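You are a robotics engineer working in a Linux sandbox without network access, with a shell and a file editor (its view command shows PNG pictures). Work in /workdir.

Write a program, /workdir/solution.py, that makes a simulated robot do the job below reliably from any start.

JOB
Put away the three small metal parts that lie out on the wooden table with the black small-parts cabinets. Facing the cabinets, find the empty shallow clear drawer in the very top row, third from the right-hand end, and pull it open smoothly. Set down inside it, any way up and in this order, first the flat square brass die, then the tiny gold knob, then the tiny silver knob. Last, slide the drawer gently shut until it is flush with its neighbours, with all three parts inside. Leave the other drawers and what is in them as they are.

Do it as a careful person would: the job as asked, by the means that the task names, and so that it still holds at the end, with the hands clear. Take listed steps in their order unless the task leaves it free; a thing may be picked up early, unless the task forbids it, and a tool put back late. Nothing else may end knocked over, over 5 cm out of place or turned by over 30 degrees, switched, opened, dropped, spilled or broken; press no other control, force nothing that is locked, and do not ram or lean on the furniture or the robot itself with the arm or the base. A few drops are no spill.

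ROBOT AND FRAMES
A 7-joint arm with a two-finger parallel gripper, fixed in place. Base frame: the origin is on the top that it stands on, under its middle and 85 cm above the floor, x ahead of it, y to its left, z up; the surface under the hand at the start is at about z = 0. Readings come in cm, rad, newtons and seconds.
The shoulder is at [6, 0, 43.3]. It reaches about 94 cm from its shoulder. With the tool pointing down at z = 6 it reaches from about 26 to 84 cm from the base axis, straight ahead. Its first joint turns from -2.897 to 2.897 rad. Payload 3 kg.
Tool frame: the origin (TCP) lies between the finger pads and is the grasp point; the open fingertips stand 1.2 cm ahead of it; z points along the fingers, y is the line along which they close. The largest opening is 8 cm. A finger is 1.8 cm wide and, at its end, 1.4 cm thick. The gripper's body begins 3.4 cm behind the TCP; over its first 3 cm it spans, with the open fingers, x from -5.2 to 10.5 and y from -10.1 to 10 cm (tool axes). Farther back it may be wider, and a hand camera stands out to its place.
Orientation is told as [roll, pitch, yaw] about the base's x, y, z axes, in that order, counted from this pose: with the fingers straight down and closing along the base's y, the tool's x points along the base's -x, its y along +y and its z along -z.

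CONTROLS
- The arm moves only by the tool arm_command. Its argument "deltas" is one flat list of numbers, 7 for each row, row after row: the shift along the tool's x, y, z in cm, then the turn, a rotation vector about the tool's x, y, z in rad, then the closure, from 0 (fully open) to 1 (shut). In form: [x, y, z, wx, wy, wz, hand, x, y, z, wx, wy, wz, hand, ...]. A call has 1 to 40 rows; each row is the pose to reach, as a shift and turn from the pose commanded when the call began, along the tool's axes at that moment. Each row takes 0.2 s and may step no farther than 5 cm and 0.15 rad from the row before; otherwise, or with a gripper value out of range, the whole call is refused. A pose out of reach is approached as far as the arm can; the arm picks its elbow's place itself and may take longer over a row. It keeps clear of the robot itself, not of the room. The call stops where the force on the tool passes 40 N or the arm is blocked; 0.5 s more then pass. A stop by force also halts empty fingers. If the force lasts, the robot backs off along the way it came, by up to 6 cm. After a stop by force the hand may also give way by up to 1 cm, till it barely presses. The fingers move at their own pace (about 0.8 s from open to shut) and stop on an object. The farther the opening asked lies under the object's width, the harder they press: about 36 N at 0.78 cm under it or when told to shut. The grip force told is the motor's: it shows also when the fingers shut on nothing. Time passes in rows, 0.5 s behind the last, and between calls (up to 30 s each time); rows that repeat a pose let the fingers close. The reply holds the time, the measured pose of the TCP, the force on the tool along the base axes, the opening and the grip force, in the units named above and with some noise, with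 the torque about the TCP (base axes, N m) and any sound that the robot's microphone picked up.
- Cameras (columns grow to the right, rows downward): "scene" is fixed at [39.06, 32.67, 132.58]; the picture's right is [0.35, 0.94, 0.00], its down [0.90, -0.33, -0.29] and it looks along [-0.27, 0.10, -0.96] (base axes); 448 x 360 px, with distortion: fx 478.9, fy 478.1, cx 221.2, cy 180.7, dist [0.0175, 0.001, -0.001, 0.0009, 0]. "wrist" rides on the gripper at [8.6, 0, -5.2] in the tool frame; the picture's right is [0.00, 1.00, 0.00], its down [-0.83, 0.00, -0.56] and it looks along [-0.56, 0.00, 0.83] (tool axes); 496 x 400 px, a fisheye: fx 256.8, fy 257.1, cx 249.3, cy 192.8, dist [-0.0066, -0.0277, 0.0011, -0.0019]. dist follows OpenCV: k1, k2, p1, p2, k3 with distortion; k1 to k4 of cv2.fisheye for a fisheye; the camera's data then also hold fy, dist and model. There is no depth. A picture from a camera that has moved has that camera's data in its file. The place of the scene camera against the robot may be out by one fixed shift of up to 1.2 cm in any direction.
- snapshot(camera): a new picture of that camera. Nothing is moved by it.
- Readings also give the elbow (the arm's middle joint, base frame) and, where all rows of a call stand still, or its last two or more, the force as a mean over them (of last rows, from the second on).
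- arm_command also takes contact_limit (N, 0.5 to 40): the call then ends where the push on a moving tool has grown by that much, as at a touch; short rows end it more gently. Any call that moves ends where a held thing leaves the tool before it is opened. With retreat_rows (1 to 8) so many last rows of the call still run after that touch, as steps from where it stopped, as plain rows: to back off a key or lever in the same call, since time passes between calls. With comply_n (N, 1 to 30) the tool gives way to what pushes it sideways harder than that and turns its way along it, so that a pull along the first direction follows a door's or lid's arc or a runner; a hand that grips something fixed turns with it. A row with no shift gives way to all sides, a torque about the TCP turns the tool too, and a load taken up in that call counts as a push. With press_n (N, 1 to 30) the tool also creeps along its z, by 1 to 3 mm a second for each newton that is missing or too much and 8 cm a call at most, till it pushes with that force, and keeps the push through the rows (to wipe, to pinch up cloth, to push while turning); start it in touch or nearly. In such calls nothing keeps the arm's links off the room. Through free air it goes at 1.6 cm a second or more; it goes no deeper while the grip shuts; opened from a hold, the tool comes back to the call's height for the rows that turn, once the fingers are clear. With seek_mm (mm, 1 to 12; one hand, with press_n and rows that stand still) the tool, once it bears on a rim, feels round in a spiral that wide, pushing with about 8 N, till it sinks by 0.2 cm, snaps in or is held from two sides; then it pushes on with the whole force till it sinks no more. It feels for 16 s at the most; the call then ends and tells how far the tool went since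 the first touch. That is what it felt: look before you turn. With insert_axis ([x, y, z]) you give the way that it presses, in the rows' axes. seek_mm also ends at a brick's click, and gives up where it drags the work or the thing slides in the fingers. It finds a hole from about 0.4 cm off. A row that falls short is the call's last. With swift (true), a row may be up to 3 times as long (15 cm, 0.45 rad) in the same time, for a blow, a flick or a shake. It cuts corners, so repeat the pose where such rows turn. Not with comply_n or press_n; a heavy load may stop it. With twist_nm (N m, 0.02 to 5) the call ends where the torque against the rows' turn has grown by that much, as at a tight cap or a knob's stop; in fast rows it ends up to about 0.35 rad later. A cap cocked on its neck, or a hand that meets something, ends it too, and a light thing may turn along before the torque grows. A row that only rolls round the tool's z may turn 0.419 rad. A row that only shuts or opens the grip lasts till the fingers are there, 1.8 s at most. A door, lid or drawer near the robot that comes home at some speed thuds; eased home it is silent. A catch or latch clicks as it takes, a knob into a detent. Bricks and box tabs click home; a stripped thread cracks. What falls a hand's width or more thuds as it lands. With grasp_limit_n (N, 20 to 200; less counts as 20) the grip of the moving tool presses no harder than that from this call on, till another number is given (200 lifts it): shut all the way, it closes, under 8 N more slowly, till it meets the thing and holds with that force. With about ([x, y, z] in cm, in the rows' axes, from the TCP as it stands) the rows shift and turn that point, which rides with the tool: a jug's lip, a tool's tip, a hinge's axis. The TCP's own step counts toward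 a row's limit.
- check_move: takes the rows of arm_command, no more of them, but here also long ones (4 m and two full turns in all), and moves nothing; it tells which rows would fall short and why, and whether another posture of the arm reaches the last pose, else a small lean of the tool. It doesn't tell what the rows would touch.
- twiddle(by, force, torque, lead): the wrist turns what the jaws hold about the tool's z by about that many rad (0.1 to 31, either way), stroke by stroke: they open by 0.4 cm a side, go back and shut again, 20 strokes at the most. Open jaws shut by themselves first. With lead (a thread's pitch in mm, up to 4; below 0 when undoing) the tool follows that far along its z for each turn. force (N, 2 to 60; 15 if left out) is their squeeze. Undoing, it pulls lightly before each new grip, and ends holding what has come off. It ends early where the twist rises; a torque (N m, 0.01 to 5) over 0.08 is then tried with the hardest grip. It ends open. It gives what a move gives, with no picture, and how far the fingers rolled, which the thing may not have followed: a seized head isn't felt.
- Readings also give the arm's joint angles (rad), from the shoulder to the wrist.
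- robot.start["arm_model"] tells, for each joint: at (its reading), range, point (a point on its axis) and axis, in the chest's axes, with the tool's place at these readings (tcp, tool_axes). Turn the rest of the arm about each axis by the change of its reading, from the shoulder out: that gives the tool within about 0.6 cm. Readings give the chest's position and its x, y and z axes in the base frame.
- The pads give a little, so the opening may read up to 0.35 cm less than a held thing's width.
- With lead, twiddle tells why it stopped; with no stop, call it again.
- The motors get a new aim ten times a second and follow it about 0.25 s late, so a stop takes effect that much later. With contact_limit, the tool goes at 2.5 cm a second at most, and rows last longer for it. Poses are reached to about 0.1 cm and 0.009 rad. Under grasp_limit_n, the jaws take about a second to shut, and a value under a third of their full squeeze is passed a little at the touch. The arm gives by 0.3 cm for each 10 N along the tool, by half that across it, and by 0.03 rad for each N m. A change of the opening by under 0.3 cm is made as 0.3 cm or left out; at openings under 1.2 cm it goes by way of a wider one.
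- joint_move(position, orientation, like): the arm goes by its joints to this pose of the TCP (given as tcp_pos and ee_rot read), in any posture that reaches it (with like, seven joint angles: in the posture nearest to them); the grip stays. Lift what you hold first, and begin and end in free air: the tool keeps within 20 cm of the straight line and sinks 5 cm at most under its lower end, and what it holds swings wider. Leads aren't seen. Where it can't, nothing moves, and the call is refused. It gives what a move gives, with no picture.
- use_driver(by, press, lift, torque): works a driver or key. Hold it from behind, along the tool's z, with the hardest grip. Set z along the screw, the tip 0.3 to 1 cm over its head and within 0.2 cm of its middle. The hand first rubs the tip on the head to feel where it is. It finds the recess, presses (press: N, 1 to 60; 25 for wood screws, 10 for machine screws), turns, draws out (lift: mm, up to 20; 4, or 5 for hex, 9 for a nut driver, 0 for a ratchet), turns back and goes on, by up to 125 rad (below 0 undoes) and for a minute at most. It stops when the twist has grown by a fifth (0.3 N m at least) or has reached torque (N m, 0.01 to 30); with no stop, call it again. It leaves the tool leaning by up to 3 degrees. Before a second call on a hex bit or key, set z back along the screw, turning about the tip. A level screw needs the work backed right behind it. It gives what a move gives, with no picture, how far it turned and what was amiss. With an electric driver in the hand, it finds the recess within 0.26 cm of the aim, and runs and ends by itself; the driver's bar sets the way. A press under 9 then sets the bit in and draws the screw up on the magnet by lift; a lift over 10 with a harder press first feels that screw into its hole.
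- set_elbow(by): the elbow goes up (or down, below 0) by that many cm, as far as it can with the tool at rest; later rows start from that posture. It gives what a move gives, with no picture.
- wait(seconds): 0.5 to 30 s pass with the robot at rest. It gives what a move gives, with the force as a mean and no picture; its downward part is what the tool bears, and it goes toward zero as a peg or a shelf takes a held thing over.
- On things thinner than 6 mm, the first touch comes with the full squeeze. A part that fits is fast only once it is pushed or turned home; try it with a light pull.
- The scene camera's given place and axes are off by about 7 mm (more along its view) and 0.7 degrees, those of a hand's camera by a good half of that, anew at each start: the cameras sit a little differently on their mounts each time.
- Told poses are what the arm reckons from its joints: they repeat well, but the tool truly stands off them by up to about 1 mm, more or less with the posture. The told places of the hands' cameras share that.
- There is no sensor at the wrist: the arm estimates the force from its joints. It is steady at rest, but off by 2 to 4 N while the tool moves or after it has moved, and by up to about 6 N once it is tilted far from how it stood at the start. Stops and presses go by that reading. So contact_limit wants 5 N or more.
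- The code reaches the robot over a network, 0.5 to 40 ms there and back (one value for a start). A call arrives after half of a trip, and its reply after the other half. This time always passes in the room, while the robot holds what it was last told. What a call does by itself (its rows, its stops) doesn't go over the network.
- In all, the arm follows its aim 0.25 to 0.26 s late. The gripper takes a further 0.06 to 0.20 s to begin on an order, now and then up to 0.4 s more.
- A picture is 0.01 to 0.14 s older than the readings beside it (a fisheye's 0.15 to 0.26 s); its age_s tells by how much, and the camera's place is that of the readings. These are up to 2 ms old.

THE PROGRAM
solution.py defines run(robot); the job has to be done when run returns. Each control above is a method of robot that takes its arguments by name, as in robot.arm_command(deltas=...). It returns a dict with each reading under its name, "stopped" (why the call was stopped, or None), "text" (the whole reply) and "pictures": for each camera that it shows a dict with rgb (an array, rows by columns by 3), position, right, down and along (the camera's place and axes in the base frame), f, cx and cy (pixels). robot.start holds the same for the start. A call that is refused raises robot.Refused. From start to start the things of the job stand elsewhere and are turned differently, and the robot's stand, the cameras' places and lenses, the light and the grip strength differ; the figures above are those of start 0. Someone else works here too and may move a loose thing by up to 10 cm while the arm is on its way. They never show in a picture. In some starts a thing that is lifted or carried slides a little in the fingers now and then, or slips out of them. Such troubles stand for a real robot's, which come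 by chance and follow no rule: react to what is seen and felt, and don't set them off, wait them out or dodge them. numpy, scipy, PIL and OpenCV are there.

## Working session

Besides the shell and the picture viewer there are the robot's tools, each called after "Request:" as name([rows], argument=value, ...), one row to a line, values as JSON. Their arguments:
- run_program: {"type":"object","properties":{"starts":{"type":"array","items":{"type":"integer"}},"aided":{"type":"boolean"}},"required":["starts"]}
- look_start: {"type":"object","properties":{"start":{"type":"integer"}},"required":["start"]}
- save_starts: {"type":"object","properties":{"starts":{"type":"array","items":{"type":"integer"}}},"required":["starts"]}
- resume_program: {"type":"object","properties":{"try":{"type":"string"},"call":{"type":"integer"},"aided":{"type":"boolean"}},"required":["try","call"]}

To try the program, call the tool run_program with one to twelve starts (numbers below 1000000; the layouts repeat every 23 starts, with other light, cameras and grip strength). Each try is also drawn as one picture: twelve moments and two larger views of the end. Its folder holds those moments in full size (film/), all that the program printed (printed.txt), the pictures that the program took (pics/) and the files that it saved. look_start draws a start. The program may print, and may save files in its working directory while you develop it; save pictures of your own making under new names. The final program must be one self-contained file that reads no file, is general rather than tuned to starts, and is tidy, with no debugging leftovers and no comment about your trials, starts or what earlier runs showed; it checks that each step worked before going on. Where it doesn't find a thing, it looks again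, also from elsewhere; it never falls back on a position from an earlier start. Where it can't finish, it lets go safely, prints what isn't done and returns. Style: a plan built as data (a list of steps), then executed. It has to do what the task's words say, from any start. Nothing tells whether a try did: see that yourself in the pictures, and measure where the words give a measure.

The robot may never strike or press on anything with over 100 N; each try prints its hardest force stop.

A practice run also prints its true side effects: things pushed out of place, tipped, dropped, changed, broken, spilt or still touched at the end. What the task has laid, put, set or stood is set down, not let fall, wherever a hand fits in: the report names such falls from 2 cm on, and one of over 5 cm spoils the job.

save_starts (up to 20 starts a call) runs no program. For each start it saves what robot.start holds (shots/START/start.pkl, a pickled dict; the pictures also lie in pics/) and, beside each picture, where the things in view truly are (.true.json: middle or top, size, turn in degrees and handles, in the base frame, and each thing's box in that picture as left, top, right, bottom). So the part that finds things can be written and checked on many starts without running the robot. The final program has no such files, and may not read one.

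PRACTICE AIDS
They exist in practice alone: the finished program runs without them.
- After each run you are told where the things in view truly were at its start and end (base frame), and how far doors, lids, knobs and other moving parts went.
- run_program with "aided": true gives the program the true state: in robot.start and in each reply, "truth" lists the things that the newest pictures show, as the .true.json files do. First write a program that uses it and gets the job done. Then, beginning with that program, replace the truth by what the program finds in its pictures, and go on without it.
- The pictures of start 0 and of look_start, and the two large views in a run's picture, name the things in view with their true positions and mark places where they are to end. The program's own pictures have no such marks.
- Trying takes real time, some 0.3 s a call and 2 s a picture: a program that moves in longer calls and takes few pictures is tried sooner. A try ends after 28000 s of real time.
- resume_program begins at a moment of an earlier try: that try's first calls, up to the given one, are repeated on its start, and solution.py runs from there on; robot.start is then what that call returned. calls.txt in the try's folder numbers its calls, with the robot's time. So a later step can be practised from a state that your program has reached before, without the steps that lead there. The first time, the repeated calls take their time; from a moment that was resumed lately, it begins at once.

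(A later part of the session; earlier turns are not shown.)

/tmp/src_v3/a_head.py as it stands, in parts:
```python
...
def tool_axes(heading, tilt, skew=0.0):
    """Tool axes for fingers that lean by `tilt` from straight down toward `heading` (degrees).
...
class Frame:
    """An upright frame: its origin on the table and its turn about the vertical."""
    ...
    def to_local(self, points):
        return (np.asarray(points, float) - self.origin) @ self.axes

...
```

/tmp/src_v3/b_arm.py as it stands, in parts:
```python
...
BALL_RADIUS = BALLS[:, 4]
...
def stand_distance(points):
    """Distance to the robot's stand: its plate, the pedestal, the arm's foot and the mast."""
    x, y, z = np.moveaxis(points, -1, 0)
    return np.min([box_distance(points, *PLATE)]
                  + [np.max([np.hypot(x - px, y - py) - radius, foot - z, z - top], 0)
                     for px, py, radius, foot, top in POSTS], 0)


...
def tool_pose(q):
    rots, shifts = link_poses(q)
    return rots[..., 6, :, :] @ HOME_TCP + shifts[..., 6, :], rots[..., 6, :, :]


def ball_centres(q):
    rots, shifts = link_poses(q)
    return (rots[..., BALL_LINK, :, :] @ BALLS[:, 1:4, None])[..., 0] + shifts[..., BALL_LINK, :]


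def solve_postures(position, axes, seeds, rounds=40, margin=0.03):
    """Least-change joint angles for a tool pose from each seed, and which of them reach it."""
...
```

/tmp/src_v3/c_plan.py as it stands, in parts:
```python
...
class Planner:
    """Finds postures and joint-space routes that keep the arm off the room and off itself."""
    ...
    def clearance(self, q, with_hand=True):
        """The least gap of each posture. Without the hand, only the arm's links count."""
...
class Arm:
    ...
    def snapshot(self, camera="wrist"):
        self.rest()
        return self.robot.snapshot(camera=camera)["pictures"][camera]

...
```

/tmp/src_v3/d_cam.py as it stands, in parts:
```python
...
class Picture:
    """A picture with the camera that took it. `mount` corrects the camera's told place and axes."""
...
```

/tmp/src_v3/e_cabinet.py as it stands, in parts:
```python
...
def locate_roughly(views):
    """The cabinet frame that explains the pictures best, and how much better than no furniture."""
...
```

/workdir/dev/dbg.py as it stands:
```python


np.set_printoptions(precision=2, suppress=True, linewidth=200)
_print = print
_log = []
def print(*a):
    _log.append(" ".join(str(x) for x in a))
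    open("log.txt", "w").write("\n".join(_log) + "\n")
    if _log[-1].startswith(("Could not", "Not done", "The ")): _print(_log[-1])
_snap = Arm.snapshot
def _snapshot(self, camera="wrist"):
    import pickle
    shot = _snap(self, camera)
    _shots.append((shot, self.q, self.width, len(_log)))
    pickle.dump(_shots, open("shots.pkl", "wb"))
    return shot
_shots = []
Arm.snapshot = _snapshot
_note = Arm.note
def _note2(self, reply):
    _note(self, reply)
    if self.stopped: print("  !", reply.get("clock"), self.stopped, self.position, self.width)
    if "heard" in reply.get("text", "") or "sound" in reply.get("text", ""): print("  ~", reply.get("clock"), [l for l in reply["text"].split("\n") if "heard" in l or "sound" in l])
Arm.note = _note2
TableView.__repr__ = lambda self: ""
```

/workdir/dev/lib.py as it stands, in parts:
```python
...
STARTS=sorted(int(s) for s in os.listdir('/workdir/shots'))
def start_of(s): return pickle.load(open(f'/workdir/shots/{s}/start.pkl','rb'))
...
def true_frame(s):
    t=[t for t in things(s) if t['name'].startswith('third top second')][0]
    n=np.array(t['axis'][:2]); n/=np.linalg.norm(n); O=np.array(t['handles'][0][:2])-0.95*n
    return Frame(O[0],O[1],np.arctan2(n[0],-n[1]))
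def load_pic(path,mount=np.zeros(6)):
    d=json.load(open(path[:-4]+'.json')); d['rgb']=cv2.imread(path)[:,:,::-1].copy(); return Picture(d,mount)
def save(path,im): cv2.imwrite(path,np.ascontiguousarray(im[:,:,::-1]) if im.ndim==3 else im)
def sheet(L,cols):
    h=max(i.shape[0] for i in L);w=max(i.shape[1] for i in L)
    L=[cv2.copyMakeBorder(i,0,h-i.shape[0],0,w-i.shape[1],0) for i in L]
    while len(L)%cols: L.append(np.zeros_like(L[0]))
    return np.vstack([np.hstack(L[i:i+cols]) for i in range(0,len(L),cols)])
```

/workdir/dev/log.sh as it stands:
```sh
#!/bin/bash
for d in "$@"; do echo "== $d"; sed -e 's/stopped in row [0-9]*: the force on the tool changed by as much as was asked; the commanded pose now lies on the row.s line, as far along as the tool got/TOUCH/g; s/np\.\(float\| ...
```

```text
truly, at the start (base frame, cm): third top second small parts cabinet drawer middle [30.2, 39.5, 54.9], slid to 0.0 (shut 0.0, open 12.5); brass die middle [29.4, -2.2, 0.6], turned 44.0 degrees; lid knob middle [54.1, 11.9, 1.1], turned 64.0 degrees; third top third small parts cabinet drawer middle [39.9, 39.5, 54.9], slid to 0.0 (shut 0.0, open 12.5); lid knob middle [39.9, 39.6, 54.3], turned 180.0 degrees; third top right small parts cabinet drawer middle [49.6, 39.5, 54.9], slid to 0.0 (shut 0.0, open 12.5)
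truly, at the end (base frame, cm): 
truly, parts that move: third top second small parts cabinet drawer slides from 0 (shut) to 125 (open) mm: 0 at the start, 0 to 0 on the way, 0 at the end; third top third small parts cabinet drawer slides from 0 (shut) to 125 (open) mm: 0 at the start, 0 to 0 on the way, 0 at the end; third top right small parts cabinet drawer slides from 0 (shut) to 125 (open) mm: 0 at the start, 0 to 0 on the way, 0 at the end; third second third small parts cabinet drawer slides from 0 (shut) to 125 (open) mm: 0 at the start, 0 to 0 on the way, 0 at the end; third second right small parts cabinet drawer slides from 0 (shut) to 125 (open) mm: 0 at the start, 0 to 0 on the way, 0 at the end; third second second small parts cabinet drawer slides from 0 (shut) to 125 (open) mm: 0 at the start, 0 to 0 on the way, 0 at the end; third third third small parts cabinet drawer slides from 0 (shut) to 125 (open) mm: 0 at the start, 0 to 0 on the way, 0 at the end; third third right small parts cabinet drawer slides from 0 (shut) to 125 (open) mm: 0 at the start, 0 to 0 on the way, 0 at the end
Could not make sure that the gold knob is within reach: the gold knob lies out of the hand's reach.
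Could not make sure that the gold knob is within reach: the gold knob lies out of the hand's reach.
Not done: make sure that the gold knob is within reach; make sure that the silver knob is within reach; pull the drawer open; put the brass die into the drawer; put the gold knob into the drawer; put the silver knob into the drawer; slide the drawer shut.

start 136: the program ran to its end; ended at 208 s after 120 calls; force stops 0; side effects: none; picture: runs/032_start136/film.png
truly, at the start (base frame, cm): third top second small parts cabinet drawer middle [0.5, 56.3, 54.9], slid to 0.0 (shut 0.0, open 12.5); brass die middle [18.6, 29.5, 0.6], turned -51.0 degrees; lid knob middle [32.8, 42.3, 1.1], turned 178.0 degrees; lid knob middle [33.6, 37.6, 1.1], turned -93.0 degrees; third top third small parts cabinet drawer middle [7.3, 63.2, 54.9], slid to 0.0 (shut 0.0, open 12.5); third top right small parts cabinet drawer middle [14.2, 70.0, 54.9], slid to 0.0 (shut 0.0, open 12.5); third top left small parts cabinet drawer middle [-6.4, 49.5, 54.9], slid to 0.0 (shut 0.0, open 12.5); third second third small parts cabinet drawer middle [7.3, 63.2, 47.6], slid to 0.0 (shut 0.0, open 12.5); third second second small parts cabinet drawer middle [0.5, 56.3, 47.6], slid to 0.0 (shut 0.0, open 12.5); third second right small parts cabinet drawer middle [14.2, 70.0, 47.6], slid to 0.0 (shut 0.0, open 12.5); third second left small parts cabinet drawer middle [-6.4, 49.5, 47.6], slid to 0.0 (shut 0.0, open 12.5)
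truly, at the end (base frame, cm): third top second small parts cabinet drawer middle [0.5, 56.3, 54.9], slid to -0.0 (shut 0.0, open 12.5); third top left small parts cabinet drawer middle [-6.4, 49.5, 54.9], slid to 0.0 (shut 0.0, open 12.5); third top third small parts cabinet drawer middle [7.3, 63.2, 54.9], slid to 0.0 (shut 0.0, open 12.5); third second second small parts cabinet drawer middle [0.5, 56.3, 47.6], slid to 0.0 (shut 0.0, open 12.5); third second left small parts cabinet drawer middle [-6.4, 49.5, 47.6], slid to 0.0 (shut 0.0, open 12.5); third second third small parts cabinet drawer middle [7.3, 63.2, 47.6], slid to 0.0 (shut 0.0, open 12.5); third top right small parts cabinet drawer middle [14.2, 70.0, 54.9], slid to 0.0 (shut 0.0, open 12.5); third third second small parts cabinet drawer middle [0.5, 56.3, 40.3], slid to 0.0 (shut 0.0, open 12.5); third third left small parts cabinet drawer middle [-6.4, 49.5, 40.3], slid to 0.0 (shut 0.0, open 12.5); third third third small parts cabinet drawer middle [7.3, 63.2, 40.3], slid to 0.0 (shut 0.0, open 12.5); third second right small parts cabinet drawer middle [14.2, 70.0, 47.6], slid to 0.0 (shut 0.0, open 12.5); fourth top right small parts cabinet drawer middle [-17.6, 38.2, 54.9], slid to 0.0 (shut 0.0, open 12.5); third bottom second small parts cabinet drawer middle [0.5, 56.3, 33.0], slid to 0.0 (shut 0.0, open 12.5); third third right small parts cabinet drawer middle [14.2, 70.0, 40.3], slid to 0.0 (shut 0.0, open 12.5); fourth second right small parts cabinet drawer middle [-17.6, 38.2, 47.6], slid to 0.0 (shut 0.0, open 12.5); third bottom left small parts cabinet drawer middle [-6.4, 49.5, 33.0], slid to 0.0 (shut 0.0, open 12.5)
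truly, parts that move: third top second small parts cabinet drawer slides from 0 (shut) to 125 (open) mm: 0 at the start, 0 to 123.2 on the way, -0 at the end; third top third small parts cabinet drawer slides from 0 (shut) to 125 (open) mm: 0 at the start, 0 to 0 on the way, 0 at the end; third top right small parts cabinet drawer slides from 0 (shut) to 125 (open) mm: 0 at the start, 0 to 0 on the way, 0 at the end; third top left small parts cabinet drawer slides from 0 (shut) to 125 (open) mm: 0 at the start, 0 to 0 on the way, 0 at the end; third second third small parts cabinet drawer slides from 0 (shut) to 125 (open) mm: 0 at the start, 0 to 0 on the way, 0 at the end; third second second small parts cabinet drawer slides from 0 (shut) to 125 (open) mm: 0 at the start, 0 to 0 on the way, 0 at the end; third second right small parts cabinet drawer slides from 0 (shut) to 125 (open) mm: 0 at the start, 0 to 0 on the way, 0 at the end; third second left small parts cabinet drawer slides from 0 (shut) to 125 (open) mm: 0 at the start, 0 to 0 on the way, 0 at the end
The three parts are in the drawer, and it is shut.

start 145: the program ran to its end; ended at 400 s after 246 calls; force stops 0; side effects: none; picture: runs/032_start145/film.png
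truly, at the start (base frame, cm): third top second small parts cabinet drawer middle [30.2, 39.5, 54.9], slid to 0.0 (shut 0.0, open 12.5); brass die middle [37.0, 8.9, 0.6], turned 156.0 degrees; lid knob middle [16.1, 4.2, 1.1], turned 61.0 degrees; third top left small parts cabinet drawer middle [20.5, 39.5, 54.9], slid to 0.0 (shut 0.0, open 12.5); fourth top right small parts cabinet drawer middle [4.6, 39.5, 54.9], slid to 0.0 (shut 0.0, open 12.5); fourth top third small parts cabinet drawer middle [-5.1, 39.5, 54.9], slid to 0.0 (shut 0.0, open 12.5); third second left small parts cabinet drawer middle [20.5, 39.5, 47.6], slid to 0.0 (shut 0.0, open 12.5); fourth second right small parts cabinet drawer middle [4.6, 39.5, 47.6], slid to 0.0 (shut 0.0, open 12.5); third top third small parts cabinet drawer middle [39.9, 39.5, 54.9], slid to 0.0 (shut 0.0, open 12.5); third second second small parts cabinet drawer middle [30.2, 39.5, 47.6], slid to 0.0 (shut 0.0, open 12.5); fourth second third small parts cabinet drawer middle [-5.1, 39.5, 47.6], slid to 0.0 (shut 0.0, open 12.5); fourth top second small parts cabinet drawer middle [-14.8, 39.5, 54.9], slid to 0.0 (shut 0.0, open 12.5); third third left small parts cabinet drawer middle [20.5, 39.5, 40.3], slid to 0.0 (shut 0.0, open 12.5); third second third small parts cabinet drawer middle [39.9, 39.5, 47.6], slid to 0.0 (shut 0.0, open 12.5); fourth third right small parts cabinet drawer middle [4.6, 39.5, 40.3], slid to 0.0 (shut 0.0, open 12.5); third third second small parts cabinet drawer middle [30.2, 39.5, 40.3], slid to 0.0 (shut 0.0, open 12.5)
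truly, at the end (base frame, cm): third top second small parts cabinet drawer middle [30.2, 39.5, 54.9], slid to -0.0 (shut 0.0, open 12.5); third top third small parts cabinet drawer middle [39.9, 39.5, 54.9], slid to 0.0 (shut 0.0, open 12.5); third top left small parts cabinet drawer middle [20.5, 39.5, 54.9], slid to 0.0 (shut 0.0, open 12.5); third second second small parts cabinet drawer middle [30.2, 39.5, 47.6], slid to 0.0 (shut 0.0, open 12.5); third second third small parts cabinet drawer middle [39.9, 39.5, 47.6], slid to 0.0 (shut 0.0, open 12.5); third second left small parts cabinet drawer middle [20.5, 39.5, 47.6], slid to 0.0 (shut 0.0, open 12.5); third top right small parts cabinet drawer middle [49.6, 39.5, 54.9], slid to 0.0 (shut 0.0, open 12.5); third third second small parts cabinet drawer middle [30.2, 39.5, 40.3], slid to 0.0 (shut 0.0, open 12.5); third third third small parts cabinet drawer middle [39.9, 39.5, 40.3], slid to 0.0 (shut 0.0, open 12.5); third third left small parts cabinet drawer middle [20.5, 39.5, 40.3], slid to 0.0 (shut 0.0, open 12.5); third second right small parts cabinet drawer middle [49.6, 39.5, 47.6], slid to 0.0 (shut 0.0, open 12.5); fourth top right small parts cabinet drawer middle [4.6, 39.5, 54.9], slid to 0.0 (shut 0.0, open 12.5); third third right small parts cabinet drawer middle [49.6, 39.5, 40.3], slid to 0.0 (shut 0.0, open 12.5); third bottom second small parts cabinet drawer middle [30.2, 39.5, 33.0], slid to 0.0 (shut 0.0, open 12.5); fourth second right small parts cabinet drawer middle [4.6, 39.5, 47.6], slid to 0.0 (shut 0.0, open 12.5); third bottom third small parts cabinet drawer middle [39.9, 39.5, 33.0], slid to 0.0 (shut 0.0, open 12.5)
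truly, parts that move: third top second small parts cabinet drawer slides from 0 (shut) to 125 (open) mm: 0 at the start, 0 to 123.1 on the way, -0 at the end; third top left small parts cabinet drawer slides from 0 (shut) to 125 (open) mm: 0 at the start, 0 to 0 on the way, 0 at the end; fourth top right small parts cabinet drawer slides from 0 (shut) to 125 (open) mm: 0 at the start, 0 to 0 on the way, 0 at the end; fourth top third small parts cabinet drawer slides from 0 (shut) to 125 (open) mm: 0 at the start, 0 to 0 on the way, 0 at the end; third second left small parts cabinet drawer slides from 0 (shut) to 125 (open) mm: 0 at the start, 0 to 0 on the way, 0 at the end; fourth second right small parts cabinet drawer slides from 0 (shut) to 125 (open) mm: 0 at the start, 0 to 0 on the way, 0 at the end; third top third small parts cabinet drawer slides from 0 (shut) to 125 (open) mm: 0 at the start, 0 to 0 on the way, 0 at the end; third second second small parts cabinet drawer slides from 0 (shut) to 125 (open) mm: 0 at the start, 0 to 0 on the way, 0 at the end
The three parts are in the drawer, and it is shut.
```

```bash
cd /workdir && dev/log.sh 032_start126 | cut -c1-200; grep -n "stop" runs/032_start126/calls.txt | cut -c1-300 | head; tail -12 runs/032_start126/calls.txt | cut -c1-260; tail -8 runs/032_start126/hops.txt
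```

```text
== 032_start126
  ! 4.0 the force on the tool passed its limit at 129 N (the readings are from after the stop); the commanded pose is now the measured one [-1.41 40.09 62.19] 7.99
mismatch [ 1.15 -0.23  0.06  2.14  0.48  1.72  1.39] [ 0.17 -0.17  0.2  -0.18 -0.2  -0.02  0.23]
refit [ 5.86 50.97  0.78] [ 0.51  0.05  1.38  0.    0.   -0.  ] 79
seen {'die': 'die', ([29.54, 23.43,  0.6 ]), angle=(39), score=(0.83), view=), 'gold': 'gold', ([36.05, 37.91,  1.45]), angle=None, score=(0.87), view=), 'silver': 'silver', ([19.62, 22.04,  1.45]), a
refit [ 5.84 50.95  0.78] [ 0.43  0.02  1.39  0.    0.   -0.  ] 93
feel -0.15 TOUCH [-1.4 -3.6 -2.4]
tab 5.52 [-4.67 -0.16 -1.7 ] [-0.   -1.63 56.68]
pulled 5.54 [-2.05 -0.22 -2.6 ] [  0.01 -13.81  56.68]
changed False
close Grasp(heading=(219), tilt=33, skew=0, reach=0.5) 'die', ([29.61, 23.34,  0.6 ]), angle=(40), score=(0.88), view=)
grip 3.95 None [30.49 24.02  1.7 ] [30.44 24.04  1.75]
lift 3.95 None
carried 3.95 None
lowered [0.01 0.03 0.03] 3.95 None
changed 18.81
close Grasp(heading=(-105.90), tilt=0, skew=0, reach=0.5) 'gold', ([36.05, 37.77,  1.45]), angle=None, score=(0.88), view=)
grip 1.34 None [36.04 37.77  1.95] [36.05 37.77  1.95]
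lift 1.34 None
carried 1.34 None
lowered [-0.03  0.04 -0.06] 1.34 None
changed 2.41
close Grasp(heading=(-99.21), tilt=33, skew=0, reach=0.5) 'silver', ([19.58, 22.09,  1.45]), angle=None, score=(0.59), view=)
grip 1.36 None [19.6  22.39  1.88] [19.63 22.36  1.87]
lift 1.36 None
carried 1.36 None
lowered [-0.01  0.05  0.06] 1.36 None
changed 2.79
  ~ 199.2 ['heard: click']
feel -0.03 TOUCH [ 0.5 -2.9 -1.1]
The three parts are in the drawer, and it is shut.
106 182.5 s wait
107 182.5 s snapshot
108 183.8 s arm_command
109 186.0 s joint_move
110 188.0 s joint_move
111 189.6 s joint_move
112 191.1 s arm_command
113 192.8 s arm_command
114 199.2 s arm_command
115 202.9 s arm_command
116 204.2 s arm_command
117 205.9 s arm_command
1.081 0.436 0.033 2.593 -0.274 0.688 -0.031 1.049 0.436 0.061 2.59 -0.297 0.695 -0.014
0.926 0.264 -0.12 2.457 -0.0 0.909 -0.278 0.883 0.262 -0.079 2.459 -0.016 0.909 -0.269
0.982 -0.219 0.042 1.819 -0.025 0.873 -0.506 0.951 -0.218 0.07 1.82 -0.017 0.873 -0.508
1.167 -0.316 0.219 1.843 0.068 1.608 -0.975 1.161 -0.314 0.223 1.84 0.068 1.613 -0.974
1.031 -0.267 0.4 1.813 0.099 1.574 -0.934 1.028 -0.267 0.401 1.812 0.099 1.574 -0.932
0.92 -0.417 0.319 1.891 0.312 1.572 0.029 0.902 -0.419 0.33 1.89 0.318 1.574 0.019
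0.81 -0.567 0.237 1.969 0.524 1.57 0.992 0.789 -0.567 0.25 1.965 0.534 1.578 0.986
0.729 -0.619 0.194 2.255 0.724 1.455 1.608 0.735 -0.616 0.19 2.253 0.719 1.452 1.613
```

```bash
cd /workdir && dev/log.sh 032_start135 | grep -v "^refit\|^     " | sed 's/Grasp(heading=//; s/skew=0, reach=0.5//; s/, view=//; s/angle=//; s/score=//; s/the commanded pose is now the measured one//; s/  */ /g' | cut -c1-130 | grep -v "^lift\|^grip\|^lowered\|^close.*'die'"
```

```text
== 032_start135
seen {'die': 'die', ([29.69, -2.13, 0.6 ]), (45), (0.88)), 'gold': 'gold', ([8.95, 9.7 , 1.45]), angle=None, score=(0.82), view=),
found 1 'gold', ([8.77, 9.97, 1.45]), None, (0.93))
found 1 'die', ([38.69, 1.88, 2. ]), (-1), (0.88))
rake (([11.72, 9.97, 4.48]), ([[-0.22, 0. , -0.98],
 at [16.77 9.97 5.01] [16.77 9.97 5. ] [ 1.3 0.1 -4.9]
 at [11.86 9.94 4.88] [11.92 9.97 4.9 ] [ 1.5 -0.5 -4.1]
 ! 100.8 stopped in row 1: the arm was blocked (upper arm on something outside); [11.98 9.92 4.93] 3.95
 at [11.98 9.92 4.93] [11.72 9.97 4.48] [-0.4 -1. -4.3]
 at [19.73 9.93 4.42] [19.72 9.97 4.48] [ 0.6 -1.1 -3.4]
 at [19.31 10.05 6.22] [19.42 9.97 6.2 ] [ 0.7 -0.4 -5.3]
 at [27.81 9.93 11.08] [27.77 9.97 11. ] [ 0.5 0.1 -3.9]
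found 1 'die', ([31.24, 10.1 , 0.6 ]), (-1), (0.92))
found 1 'gold', ([8.75, 9.93, 0.75]), (175), (0.85))
 ! 151.6 the held thing left the tool; [29.93 -1.6 12.66] 0.0
 ~ 151.6 ['heard: thud']
mismatch [ 0.36 0.52 -0.38 2.5 0.19 1.05 -2.39] [-0.09 -0.01 -0.09 0.02 0.35 0.17 0.76]
dropped at [29.91 -1.62 12.66]
found 1 'die', ([30.08, 10.46, 0.6 ]), (2), (0.90))
 ! 174.0 stopped in row 8: the held thing left the tool; [30.26 4.87 2.36] 1.85
dropped at [30.57 -4.39 6.39]
found 1 'die', ([30.39, 8.42, 0.6 ]), (3), (0.91))
found 1 'die', ([38.7 , 2.13, 2. ]), (134), (0.88))
rake (([12.05, 9.93, 4.48]), ([[-0.33, 0. , -0.94],
 at [16.77 9.92 4.99] [16.75 9.93 5. ] [ 0.3 1. -3.9]
 at [12.23 9.95 4.93] [12.25 9.93 4.9 ] [ 1.8 1.2 -2.2]
 ! 252.1 stopped in row 1: the arm was blocked (upper arm on something outside); [12.26 9.93 4.9 ] 3.95
 at [12.26 9.93 4.9 ] [12.05 9.93 4.48] [ 0.7 -0.2 -3.4]
 at [20.04 9.95 4.55] [20.05 9.93 4.48] [-1.4 -1. -4.6]
 at [19.79 9.83 6.19] [19.75 9.93 6.2 ] [ 0.3 -0.3 -3.7]
 at [27.8 9.98 10.95] [27.75 9.93 11. ] [ 0.2 0.7 -3.8]
found 1 'die', ([30.94, 10.05, 0.6 ]), (-1), (0.91))
found 1 'gold', ([8.88, 9.83, 0.75]), (169), (0.87))
found 1 'die', ([38.55, 1.96, 2. ]), (134), (0.88))
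rake (([12.08, 9.83, 4.48]), ([[-0.36, 0. , -0.93],
 at [16.91 9.8 5.01] [16.88 9.83 5. ] [ 0.2 -1.1 -4.3]
 at [12.27 9.84 4.92] [12.28 9.83 4.9 ] [ 0.3 1.8 -3. ]
 at [12.19 9.9 4.86] [12.08 9.83 4.48] [3. 0.2 7.1]
 at [20.02 9.79 4.29] [20.08 9.83 4.48] [-0.5 1. -2.6]
 at [19.75 9.84 6.19] [19.78 9.83 6.2 ] [ 1.1 0.4 -2.4]
 at [27.86 9.83 11.02] [27.88 9.83 11. ] [-0.4 -0.4 -4.2]
found 1 'die', ([30.87, 10.08, 0.6 ]), (0), (0.92))
found 1 'gold', ([8.84, 9.89, 0.75]), (174), (0.88))
found 1 'die', ([38.35, 1.7 , 2. ]), (134), (0.87))
 ! 433.1 the held thing left the tool; [33.67 3.04 8.66] 0.0
rake None
dropped at [33.67 3.04 8.67]
found 1 'die', ([33.52, 5.01, 0.6 ]), (11), (0.90))
found 1 'gold', ([8.93, 9.88, 0.75]), (171), (0.90))
Could not make sure that the gold knob is within reach: the gold knob lies out of the hand's reach.
found 1 'gold', ([9.28, 9.79, 0.75]), (177), (0.86))
found 1 'die', ([38.72, 2.07, 2. ]), (134), (0.88))
 ! 505.7 stopped in row 6: the held thing left the tool; [39.13 2.6 7.3 ] 0.0
dropped at [39.89 3.4 11.73]
found 1 'die', ([40.11, 1.66, 2. ]), (134), (0.87))
rake (([12.13, 9.79, 4.48]), ([[-0.37, 0. , -0.93],
 at [17.24 9.76 5.08] [17.28 9.79 5. ] [ 1.7 -1. -3.1]
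 at [12.37 9.86 4.84] [12.33 9.79 4.9 ] [ 0.5 -0.3 -1.9]
 at [12.22 9.74 4.53] [12.13 9.79 4.48] [ 2.1 -0.5 -3.5]
 at [20.03 9.74 4.45] [20.13 9.79 4.48] [ 0.3 -0.5 -2. ]
 at [19.87 9.82 6.26] [19.83 9.79 6.2 ] [ 1.6 -0.3 -3.4]
 at [28.29 9.84 11.01] [28.28 9.79 11. ] [ 0.1 0.9 -3. ]
found 1 'die', ([31.04, 10.12, 0.6 ]), (2), (0.93))
found 1 'gold', ([9.03, 9.93, 0.75]), (194), (0.85))
 ! 586.5 the held thing left the tool; [39.18 2.94 9.73] 0.0
dropped at [39.18 2.94 9.74]
found 1 'die', ([39.68, -0.98, 2. ]), (132), (0.81))
rake (([12.13, 9.93, 4.48]), ([[-0.35, 0. , -0.94],
 at [17.05 9.93 4.99] [17.03 9.93 5. ] [ 1.1 1.4 -3.5]
 at [12.31 9.92 4.9 ] [12.33 9.93 4.9 ] [ 1.8 1.4 -3.5]
 at [12.14 9.95 4.46] [12.13 9.93 4.48] [-0.3 1. -3.2]
 at [20.15 9.91 4.51] [20.13 9.93 4.48] [ 0.6 -0.6 -3.7]
 at [19.83 9.95 6.27] [19.83 9.93 6.2 ] [-0.1 0.6 -2.8]
 at [28.01 9.95 10.98] [28.03 9.93 11. ] [-0.4 1. -3.5]
found 1 'die', ([31.62, 10.18, 0.6 ]), (0), (0.91))
found 1 'gold', ([8.92, 9.85, 0.75]), (174), (0.83))
close (90), tilt=55, ) None
found 2 'die', ([13.55, -4.4 , 2. ]), (73), (0.55))
found 1 'gold', ([8.7 , 9.85, 0.75]), (171), (0.83))
found 1 'gold', ([8.84, 9.98, 0.75]), (197), (0.82))
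Could not make sure that the gold knob is within reach: the gold knob lies out of the hand's reach.
Not done: make sure that the gold knob is within reach; make sure that the silver knob is within reach; pull the drawer open; put 
```

```bash
cd /workdir && head -5 runs/032_start126/calls.txt; head -4 runs/032_start126/hops.txt; ls runs/032_start126/pics | head -5; cat > dev/t6.py <<'E'
from lib import *
d='/workdir/runs/032_start126/pics/'
q0=None
V=[load_pic(d+'000_%s.png'%c) for c in('scene','wrist')]
T=true_frame(11); print(T.pose)
save('/tmp/s.png',sheet([v.rgb for v in V],2))
E
cd dev && python3 t6.py
```

```text
1 2.9 s arm_command
2 4.0 s joint_move
3 6.3 s joint_move
4 7.7 s joint_move
5 8.7 s wait
1.154 -0.228 0.058 2.139 0.479 1.721 1.386 1.319 -0.4 0.258 1.962 0.281 1.705 1.613
0.985 -0.102 -0.201 1.813 0.876 1.757 1.202 1.002 -0.105 -0.215 1.813 0.871 1.754 1.208
0.942 0.265 -0.199 2.071 1.364 1.982 0.777 0.934 0.262 -0.188 2.072 1.363 1.979 0.777
0.95 0.701 -0.074 1.47 0.888 2.179 -0.703 0.922 0.698 -0.037 1.473 0.873 2.166 -0.691
000_scene.json
000_scene.png
000_wrist.json
000_wrist.png
007_wrist.json
[ 5.63 51.17  0.79]
```

Request:
save_starts(starts=[126])

```text
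shots/126: start.pkl, pics/000_scene.true.json, pics/000_wrist.true.json
```

View /tmp/s.png

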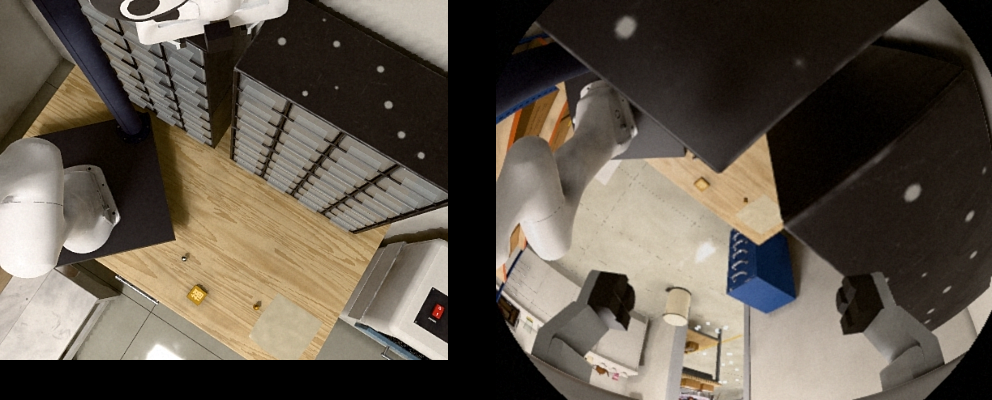

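```bash
cd /workdir && cat > dev/t6.py <<'E'
from lib import *
S=start_of(126); q0=np.array(S['joint angles']); print(q0,S['tcp_pos'],S['width'])
V=[(Picture(S['pictures'][c]),q0) for c in('scene','wrist')]
T=true_frame(11); print(T.pose)
F,g=locate_roughly(V); print(F.pose,g, 'local start',T.to_local(S['tcp_pos']),F.to_local(S['tcp_pos']))
q1=np.array([1.154,-0.228,0.058,2.139,0.479,1.721,1.386]); qs=np.array([1.319,-0.4,0.258,1.962,0.281,1.705,1.613])
for name,fr in(('true',T),('rough',F)):
    P=Planner(fr,{})
    print(name,P.clearance(np.linspace(q0,q1,11)),P.clearance(qs[None]))
for q in list(np.linspace(q0,q1,6))+[qs]: print(T.to_local(tool_pose(q)[0]),tool_pose(q)[1][:,2]@T.axes,tool_pose(q)[1][:,1]@T.axes)
for s in STARTS:
    S=start_of(s); q0=np.array(S['joint angles']); T=true_frame(s%23)
    F,g=locate_roughly([(Picture(S['pictures'][c]),q0) for c in('scene','wrist')])
    print(s,T.to_local(S['tcp_pos']),F.to_local(S['tcp_pos'])-T.to_local(S['tcp_pos']),round(float((F.heading-T.heading+180)%360-180),1),round(g,2),Planner(T,{}).clearance(q0[None]))
E
cd dev && python3 t6.py
```

```text
[ 1.38 -0.48  0.37  1.89  0.17  1.71  1.74] [-7.47, 37.69, 67.46] 7.99
[ 5.63 51.17  0.79]
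[ 4.7  50.83  0.8 ] 1.0091756955956004 local start [-18.79  -0.27  67.46] [-17.91  -0.49  67.46]
true [-2.79 -1.29  0.87  0.   -1.3  -0.6  -1.6  -0.15  1.29  1.68  3.  ] [0.02]
rough [-2.79 -1.29  0.87  0.   -0.97 -0.56 -1.2   0.28  1.5   2.01  3.37] [0.02]
[-18.84  -0.24  67.45] [-0. -0. -1.] [ 0.71  0.71 -0.  ]
[-15.02  -1.87  63.99] [-0.14  0.   -0.99] [ 0.72  0.68 -0.1 ]
[-11.72  -3.86  60.54] [-0.27  0.02 -0.96] [ 0.73  0.66 -0.19]
[-8.94 -6.14 57.15] [-0.39  0.07 -0.92] [ 0.73  0.63 -0.26]
[-6.66 -8.63 53.85] [-0.5   0.14 -0.86] [ 0.73  0.6  -0.32]
[ -4.86 -11.26  50.68] [-0.58  0.23 -0.78] [ 0.73  0.58 -0.37]
[-12.8   -2.86  62.26] [-0.22  0.03 -0.97] [ 0.72  0.68 -0.14]
0 [-19.91  -4.39  70.55] [0.42 0.   0.  ] 1.8 0.94 [0.7]
1 [12.16 -1.96 69.77] [ 1.69 -0.64  0.  ] 0.5 0.73 [7.39]
2 [-11.35   4.34  75.59] [ 0.54 -0.1  -0.  ] 0.2 0.87 [0.42]
3 [  7.6  -31.98  71.76] [ 0.45  0.11 -0.  ] 0.1 0.68 [7.84]
4 [ 10.55 -37.63  78.53] [0.42 0.34 0.  ] 0.7 0.26 [7.63]
5 [  3.28 -27.88  69.69] [-0.5  -0.47  0.  ] -0.3 0.78 [7.72]
6 [ 9.04 -6.27 69.73] [ 0.48 -0.21  0.  ] -0.3 0.53 [7.58]
7 [-12.73   5.03  76.56] [0.31 0.22 0.  ] -0.5 0.67 [-0.19]
8 [  8.24 -38.67  76.31] [ 1.56 -0.47  0.  ] -0.1 0.66 [7.66]
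9 [-31.16   1.26  72.63] [1.3  0.31 0.  ] 0.5 1.04 [5.75]
10 [ -9.   -33.    77.84] [0.11 1.2  0.  ] 0.3 0.39 [7.8]
11 [  5.1  -49.66  77.15] [-0.61  1.32  0.  ] -0.0 0.3 [7.48]
12 [ 10.49 -38.04  77.97] [0.17 0.07 0.  ] 0.2 0.84 [12.6]
13 [-9.22  4.91 79.72] [ 0.15 -0.21  0.  ] 0.1 0.95 [4.63]
14 [-14.02   1.16  77.76] [ 0.51 -0.62 -0.  ] 1.3 0.91 [3.59]
15 [  5.83 -32.3   79.73] [-1.53  0.18  0.  ] 0.8 0.63 [7.85]
16 [ -7.79 -52.8   73.02] [-0.46  0.94 -0.  ] 0.5 0.65 [7.49]
17 [-14.84 -11.34  78.05] [ 0.17 -0.06  0.  ] 1.2 0.91 [7.51]
18 [ 16.31 -20.87  70.53] [-4.7   0.85 -0.  ] 4.1 0.25 [7.48]
19 [-5.99  1.   79.96] [-0.   -0.04 -0.  ] -0.8 0.6 [3.86]
20 [-21.51   0.28  72.76] [ 0.33 -0.04  0.  ] 0.5 0.73 [4.54]
21 [  4.49 -37.73  78.55] [ 0.11 -0.63 -0.  ] 0.6 0.6 [7.68]
22 [ 10.87 -31.8   77.43] [ 0.16 -2.39  0.  ] 0.3 0.61 [7.83]
23 [ -9.09 -31.83  80.05] [-0.06 -1.63  0.  ] -0.7 0.41 [7.87]
24 [  6.24 -13.33  79.03] [-0.02 -0.87 -0.  ] 0.5 0.47 [8.49]
25 [  7.24 -15.41  80.25] [-0.32 -0.29 -0.  ] 0.1 0.49 [7.48]
26 [ 11.87 -12.77  69.74] [0.75 0.36 0.  ] -1.4 0.7 [7.48]
27 [ 5.48  0.78 73.05] [ 0.49 -0.23 -0.  ] 1.2 0.69 [6.24]
29 [ 10.15 -16.37  73.84] [-0.61  0.    0.  ] 0.0 0.58 [7.49]
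30 [-9.46  3.3  70.55] [0.21 0.09 0.  ] 1.9 0.66 [1.49]
33 [-10.06 -40.84  79.12] [0.37 1.04 0.  ] 0.7 0.35 [7.55]
42 [-2.27  1.39 71.94] [-0.08 -0.19  0.  ] 0.1 0.86 [3.37]
43 [ 0.02 -4.43 77.74] [ 0.22 -0.25  0.  ] 0.8 0.71 [7.74]
48 [  7.43 -15.84  77.62] [0.78 0.12 0.  ] -0.8 0.48 [7.48]
56 [ -1.67 -29.42  75.38] [-1.94  0.3   0.  ] -0.9 0.4 [7.98]
66 [ 0.97  4.27 74.63] [ 1.53 -0.2   0.  ] 1.2 0.77 [0.55]
71 [-1.04  1.63 76.07] [ 0.96 -0.31  0.  ] 0.9 0.87 [3.11]
79 [ -9.21 -30.7   75.91] [-0.15 -0.49  0.  ] -0.3 0.35 [7.89]
89 [-7.13  1.85 76.08] [-0.25  0.23  0.  ] 0.1 0.53 [2.94]
126 [-18.79  -0.27  67.46] [ 0.89 -0.22  0.  ] 0.6 1.01 [-2.79]
```

```bash
cd /workdir && awk '$2>88 && $2<106' runs/032_start135/calls.txt | tr '\n' ';'; echo; cat > dev/t7.py <<'E'
from lib import *
H=np.loadtxt('/workdir/runs/032_start135/hops.txt')
T=true_frame(20); P=Planner(T,{})
for i,h in enumerate(H):
    p,R=tool_pose(h[7:])
    if abs(p[2]-11)<0.3 and R[0,2]<-0.9:
        q=h[7:]; print(i,p,q,h[:7]-q)
        poses=Frame(p[0]-19,p[1],np.pi).poses([((-8,0,5),tool_axes(0,80)),((-3.15,0,4.9),tool_axes(0,80)),((-2.95,0,4.48),tool_axes(0,77.5))])
        for pose in poses:
            q,ok=solve_postures(*pose,q[None]); q=q[0]
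            c=ball_centres(q); print('   ',q,ok,P.clearance(q[None],False),'elbow',c[11],T.to_local(c[[8,9,10]])[:,1],stand_distance(c[:12])-BALL_RADIUS[:12])
E
cd dev && python3 t7.py
```

```text
57 89.4 s arm_command;58 91.5 s joint_move;59 93.0 s joint_move;60 95.7 s arm_command;61 98.8 s arm_command;62 100.8 s arm_command;63 104.5 s arm_command;64 105.6 s arm_command;
20 [27.81 10.02 11.  ] [-0.11  0.81  0.29  2.22  0.05  1.51  0.22] [ 0. -0. -0.  0. -0. -0. -0.]
    [-0.08  0.94  0.27  2.43  0.04  1.17  0.21] [ True] [2.72] elbow [36.32 -0.25 55.42] [-30.16 -26.75 -38.04] [-3.5   4.5  13.   12.8  13.   17.91 22.81 26.33 26.59 26.37 23.88 25.42]
    [-0.07  0.96  0.28  2.54  0.05  1.04  0.21] [ True] [2.62] elbow [36.51 -0.03 54.96] [-30.01 -26.55 -37.82] [-3.5   4.5  13.   12.8  13.   17.8  22.59 26.04 26.23 25.95 23.37 24.96]
    [-0.07  0.95  0.28  2.56  0.05  0.99  0.21] [ True] [2.82] elbow [36.38  0.1  55.28] [-29.9  -26.42 -37.68] [-3.5   4.5  13.   12.8  13.   17.87 22.74 26.24 26.49 26.26 23.69 25.28]
45 [27.73  9.92 11.  ] [ 0.28  0.78 -0.04  2.22  0.25  1.54  0.01] [ 0.02  0.   -0.02 -0.    0.01  0.   -0.01]
    [ 0.31  0.9   0.02  2.42  0.33  1.23 -0.04] [ True] [2.72] elbow [34.42  9.19 56.5 ] [-21.92 -17.45 -28.46] [-3.5   4.5  13.   12.8  11.95 18.21 23.39 27.12 26.95 26.29 26.1  26.5 ]
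    [ 0.32  0.91  0.06  2.53  0.38  1.11 -0.06] [ True] [2.62] elbow [34.33  9.83 56.25] [-21.53 -16.89 -27.75] [-3.5   4.5  13.   12.8  11.89 18.15 23.27 26.97 26.84 26.22 25.67 26.25]
    [ 0.32  0.9   0.07  2.55  0.4   1.05 -0.07] [ True] [2.82] elbow [34.13  9.96 56.58] [-21.46 -16.78 -27.61] [-3.5   4.5  13.   12.8  11.87 18.23 23.42 27.16 27.12 26.58 25.98 26.58]
61 [27.83  9.75 11.  ] [ 0.39  0.79 -0.14  2.21  0.31  1.56 -0.05] [ 0.03  0.01 -0.02 -0.    0.01  0.01 -0.01]
    [ 0.42  0.9  -0.06  2.41  0.41  1.26 -0.11] [ True] [2.72] elbow [33.46 11.87 56.4 ] [-19.61 -14.92 -25.65] [-3.5   4.5  13.   12.8  11.35 18.19 23.34 27.06 26.67 25.82 26.38 26.4 ]
    [ 0.44  0.91 -0.02  2.52  0.47  1.15 -0.14] [ True] [2.62] elbow [33.2  12.61 56.25] [-19.16 -14.26 -24.81] [-3.5   4.5  13.   12.8  11.28 18.15 23.28 26.97 26.66 25.87 26.02 26.25]
    [ 0.44  0.9  -0.01  2.54  0.49  1.09 -0.15] [ True] [2.82] elbow [32.97 12.74 56.59] [-19.1  -14.15 -24.66] [-3.5   4.5  13.   12.8  11.26 18.23 23.43 27.18 26.95 26.24 26.34 26.59]
91 [28.26  9.8  10.92] [0.08 0.79 0.12 2.21 0.15 1.53 0.11] [-0.01 -0.    0.01  0.   -0.   -0.    0.  ]
    [0.11 0.91 0.14 2.41 0.19 1.2  0.08] [ True] [2.72] elbow [35.66  4.46 56.23] [-26.   -22.05 -33.34] [-3.5   4.5  13.   12.8  13.   18.14 23.24 26.92 27.   26.59 25.27 26.23]
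    [0.12 0.92 0.17 2.53 0.22 1.08 0.07] [ True] [2.62] elbow [35.73  4.87 55.92] [-25.74 -21.67 -32.89] [-3.5   4.5  13.   12.8  13.   18.06 23.09 26.72 26.8  26.39 24.85 25.92]
    [0.12 0.91 0.17 2.55 0.22 1.02 0.07] [ True] [2.82] elbow [35.56  4.99 56.25] [-25.66 -21.56 -32.76] [-3.5   4.5  13.   12.8  13.   18.13 23.24 26.92 27.07 26.73 25.17 26.25]
106 [28.01  9.92 11.03] [ 0.28  0.78 -0.04  2.21  0.25  1.55  0.01] [ 0.02  0.   -0.01 -0.    0.01  0.   -0.01]
    [ 0.31  0.9   0.01  2.41  0.34  1.23 -0.04] [ True] [2.72] elbow [34.38  9.34 56.49] [-21.79 -17.32 -28.31] [-3.5   4.5  13.   12.8  11.92 18.21 23.38 27.11 26.93 26.25 26.12 26.49]
    [ 0.32  0.91  0.05  2.52  0.38  1.12 -0.07] [ True] [2.62] elbow [34.26  9.97 56.28] [-21.4  -16.75 -27.6 ] [-3.5   4.5  13.   12.8  11.86 18.16 23.29 26.98 26.84 26.22 25.74 26.28]
    [ 0.33  0.9   0.06  2.54  0.4   1.06 -0.07] [ True] [2.82] elbow [34.06 10.1  56.62] [-21.33 -16.64 -27.46] [-3.5   4.5  13.   12.8  11.83 18.24 23.44 27.18 27.13 26.58 26.05 26.62]
```

View /workdir/runs/032_start135/film.png

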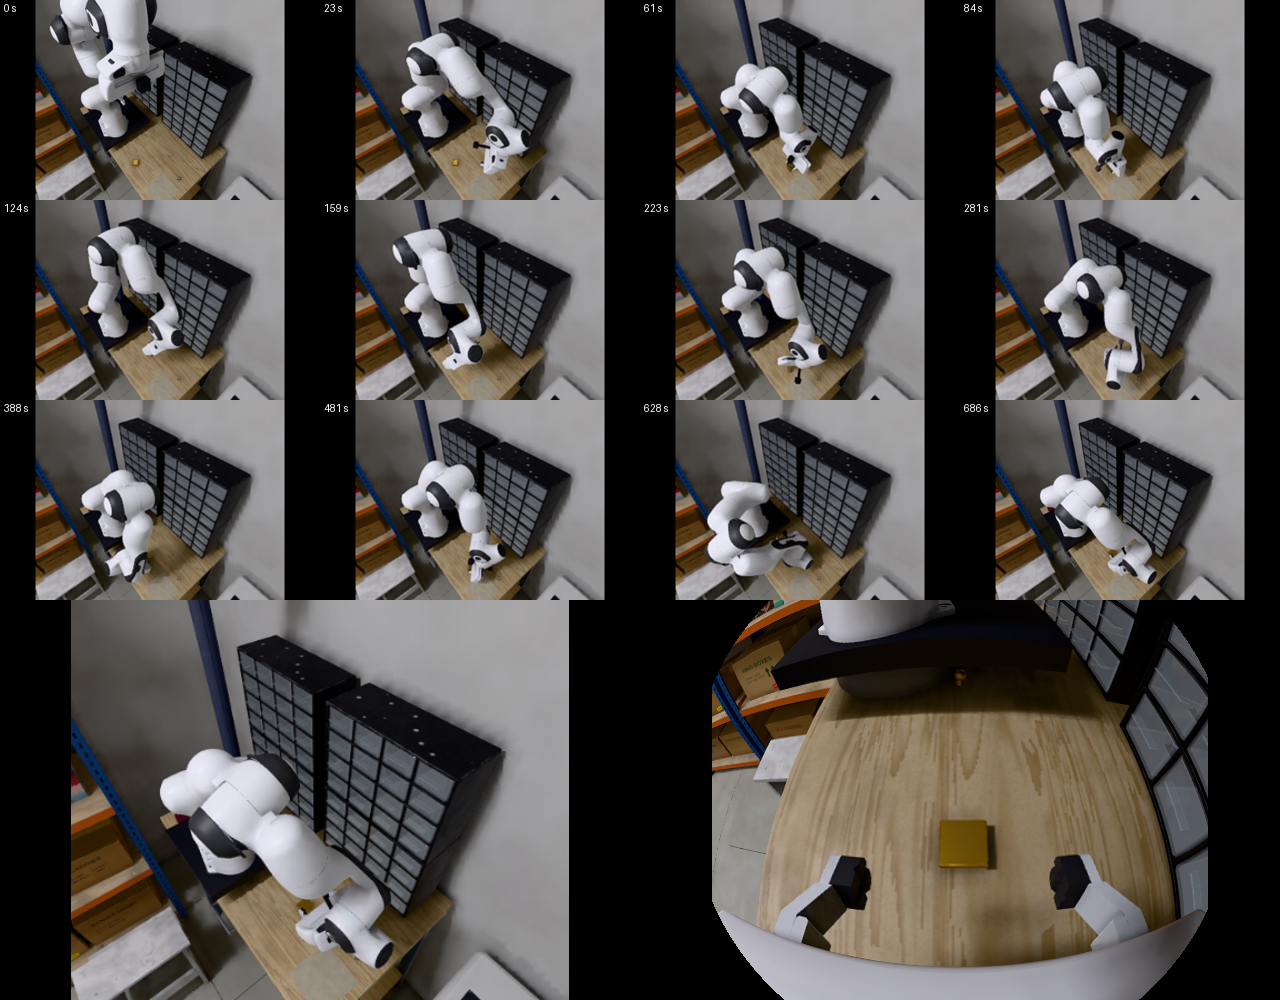

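```bash
cd /workdir && for r in 025_start43 026_start20 027_start20 028_start66 031_start117 032_start145; do dev/log.sh $r | grep "^==\|^rake\|^  at\|^found.*\(gold\|silver\)\|!\|^grip.* 4\.[23]" | sed 's/, view=//; s/angle=//; s/score=//; s/  */ /g' | cut -c1-110 | head -19; done
```

```text
== 025_start43
== 026_start20
found 3 'gold', ([8.4 , 9.68, 1.45]), None, (0.76))
 ! 69.6 stopped in row 4: the held thing left the tool; the commanded pose is now the measured one [38.09 8.64
found 1 'gold', ([39.49, 10.53, 1.45]), None, (0.54))
== 027_start20
found 1 'gold', ([ 8.1 , 10.05, 1.45]), None, (0.84))
grip 3.95 None [38.06 1.92 4.31] [38.08 1.95 4.3 ]
rake (([11.6 , 10.05, 4.48]), ([[-0.19, 0. , -0.98],
 at [16.11 9.99 4.91] [16.1 10.05 5. ] [1.6 2.9 2.7]
 at [11.83 10.06 4.83] [11.8 10.05 4.9 ] [3.1 0.9 2.9]
 at [11.6 10.01 4.53] [11.6 10.05 4.48] [2.8 1.9 2.8]
 at [19.54 10.07 4.47] [19.6 10.05 4.48] [ 2.7 1.3 -0.1]
 at [19.34 10.1 6.23] [19.3 10.05 6.2 ] [1.8 0.5 0.7]
 at [27.06 10.04 11.03] [27.1 10.05 11. ] [0.4 0.7 1.2]
found 1 'gold', ([13.63, 10.01, 1.45]), None, (0.65))
found 2 'silver', ([53.99, 11.77, 1.45]), None, (0.61))
found 1 'gold', ([30.32, 13.87, 1.45]), None, (0.69))
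found 1 'gold', ([30.03, 14.28, 1.45]), None, (0.79))
 ! 393.4 stopped in row 6: the held thing left the tool; the commanded pose is now the measured one [53.99 11.
found 1 'silver', ([49.7 , 8.99, 1.45]), None, (0.52))
== 028_start66
found 2 'gold', ([8.6 , 9.73, 1.45]), None, (0.79))
found 1 'gold', ([8.7 , 9.78, 1.45]), None, (0.82))
grip 3.98 None [38.46 2.04 4.3 ] [38.42 2.02 4.3 ]
rake (([11.7 , 9.78, 4.48]), ([[-0.21, 0. , -0.98],
 at [16.67 9.75 5.11] [16.7 9.78 5. ] [2.2 4. 0.3]
 at [11.95 9.77 4.82] [11.9 9.78 4.9 ] [ 2.9 5.8 -1.3]
 at [11.74 9.87 4.63] [11.7 9.78 4.48] [3.4 7.8 4.9]
 at [19.62 9.76 4.43] [19.7 9.78 4.48] [-1.7 2.8 0.3]
 at [19.49 9.75 6.11] [19.4 9.78 6.2 ] [ 1.4 3.1 -2.4]
 at [27.67 9.77 11.03] [27.7 9.78 11. ] [ 0.2 3.5 -1. ]
found 1 'gold', ([16.91, 9.55, 1.45]), None, (0.70))
== 031_start117
found 1 'silver', ([ 8.98, 11.5 , 1.45]), None, (0.81))
grip 3.97 None [38.03 6.1 4.35] [38.08 6.09 4.3 ]
rake (([11.78, 11.5 , 4.48]), ([[-0.24, 0. , -0.97],
 at [17. 11.39 5.05] [16.98 11.5 5. ] [-1.2 -0.3 -4.4]
 at [11.94 11.47 4.93] [11.98 11.5 4.9 ] [-1.3 -0.8 -3.2]
 at [11.82 11.55 4.47] [11.78 11.5 4.48] [-1.3 -0.7 -3.9]
 at [19.76 11.43 4.5 ] [19.78 11.5 4.48] [-2.3 -0.1 -2.9]
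 at [19.53 11.55 6.15] [19.48 11.5 6.2 ] [-1.9 -0.8 -4.3]
 at [27.93 11.46 10.99] [27.98 11.5 11. ] [-1.2 -0.7 -4.5]
found 1 'silver', ([16.31, 11.24, 1.45]), None, (0.82))
== 032_start145
found 1 'gold', ([11.03, -8.19, 1.45]), None, (0.69))
found 1 'gold', ([11.06, -8.21, 1.45]), None, (0.67))
found 1 'gold', ([11. , -8.13, 1.45]), None, (0.68))
 ! 77.6 the held thing left the tool; the commanded pose is now the measured one [37.55 1.3 12.06] 0.0
grip 3.96 None [37.72 2.2 4.34] [37.73 2.21 4.3 ]
rake (([13.3 , -8.13, 4.48]), ([[-0.3 , 0. , -0.95],
 at [19. -8.21 5.12] [19. -8.13 5. ] [ 3.2 -2.1 -1.2]
 at [13.49 -8.11 4.89] [13.5 -8.13 4.9 ] [ 2.5 -2.9 0.9]
 at [13.26 -8.12 4.47] [13.3 -8.13 4.48] [ 2.5 -1.3 1.4]
 at [21.32 -8.14 4.54] [21.3 -8.13 4.48] [-0.2 -2.5 0.9]
 at [21.05 -8.06 6.19] [21. -8.13 6.2 ] [ 1. -2.5 -1.8]
 at [29.99 -8.2 10.99] [30. -8.13 11. ] [ 2.9 -2.1 -0.6]
found 1 'gold', ([19.06, -7.86, 0.75]), (186), (0.75))
found 1 'silver', ([16.2 , 3.98, 1.45]), None, (0.66))
grip 1.36 None [16.39 4.35 2.21] [16.42 4.36 2.18]
found 1 'silver', ([34.05, 13.97, 1.45]), None, (0.66))
```

```bash
cd /workdir && cat dev/x.sh && cat > solution.py <<'E'
import numpy as np, cv2
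def run(robot):
    print(robot.start["text"])
    r = robot.snapshot(camera="wrist")
    for t in r["truth"]["things"] if isinstance(r["truth"], dict) else r["truth"]:
        if "drawer" not in t["name"]: print(t)
    r = robot.snapshot(camera="scene")
    for t in r["truth"]["things"] if isinstance(r["truth"], dict) else r["truth"]:
        if "drawer" not in t["name"]: print(t)
    r = robot.wait(seconds=1)
    print(r["text"])
E
```

```text
#!/bin/bash
cd /workdir
( cat src/*.py; cat dev/dbg.py; cat dev/xbase.py; cat $1 ) > solution.py
python3 -m py_compile solution.py
```

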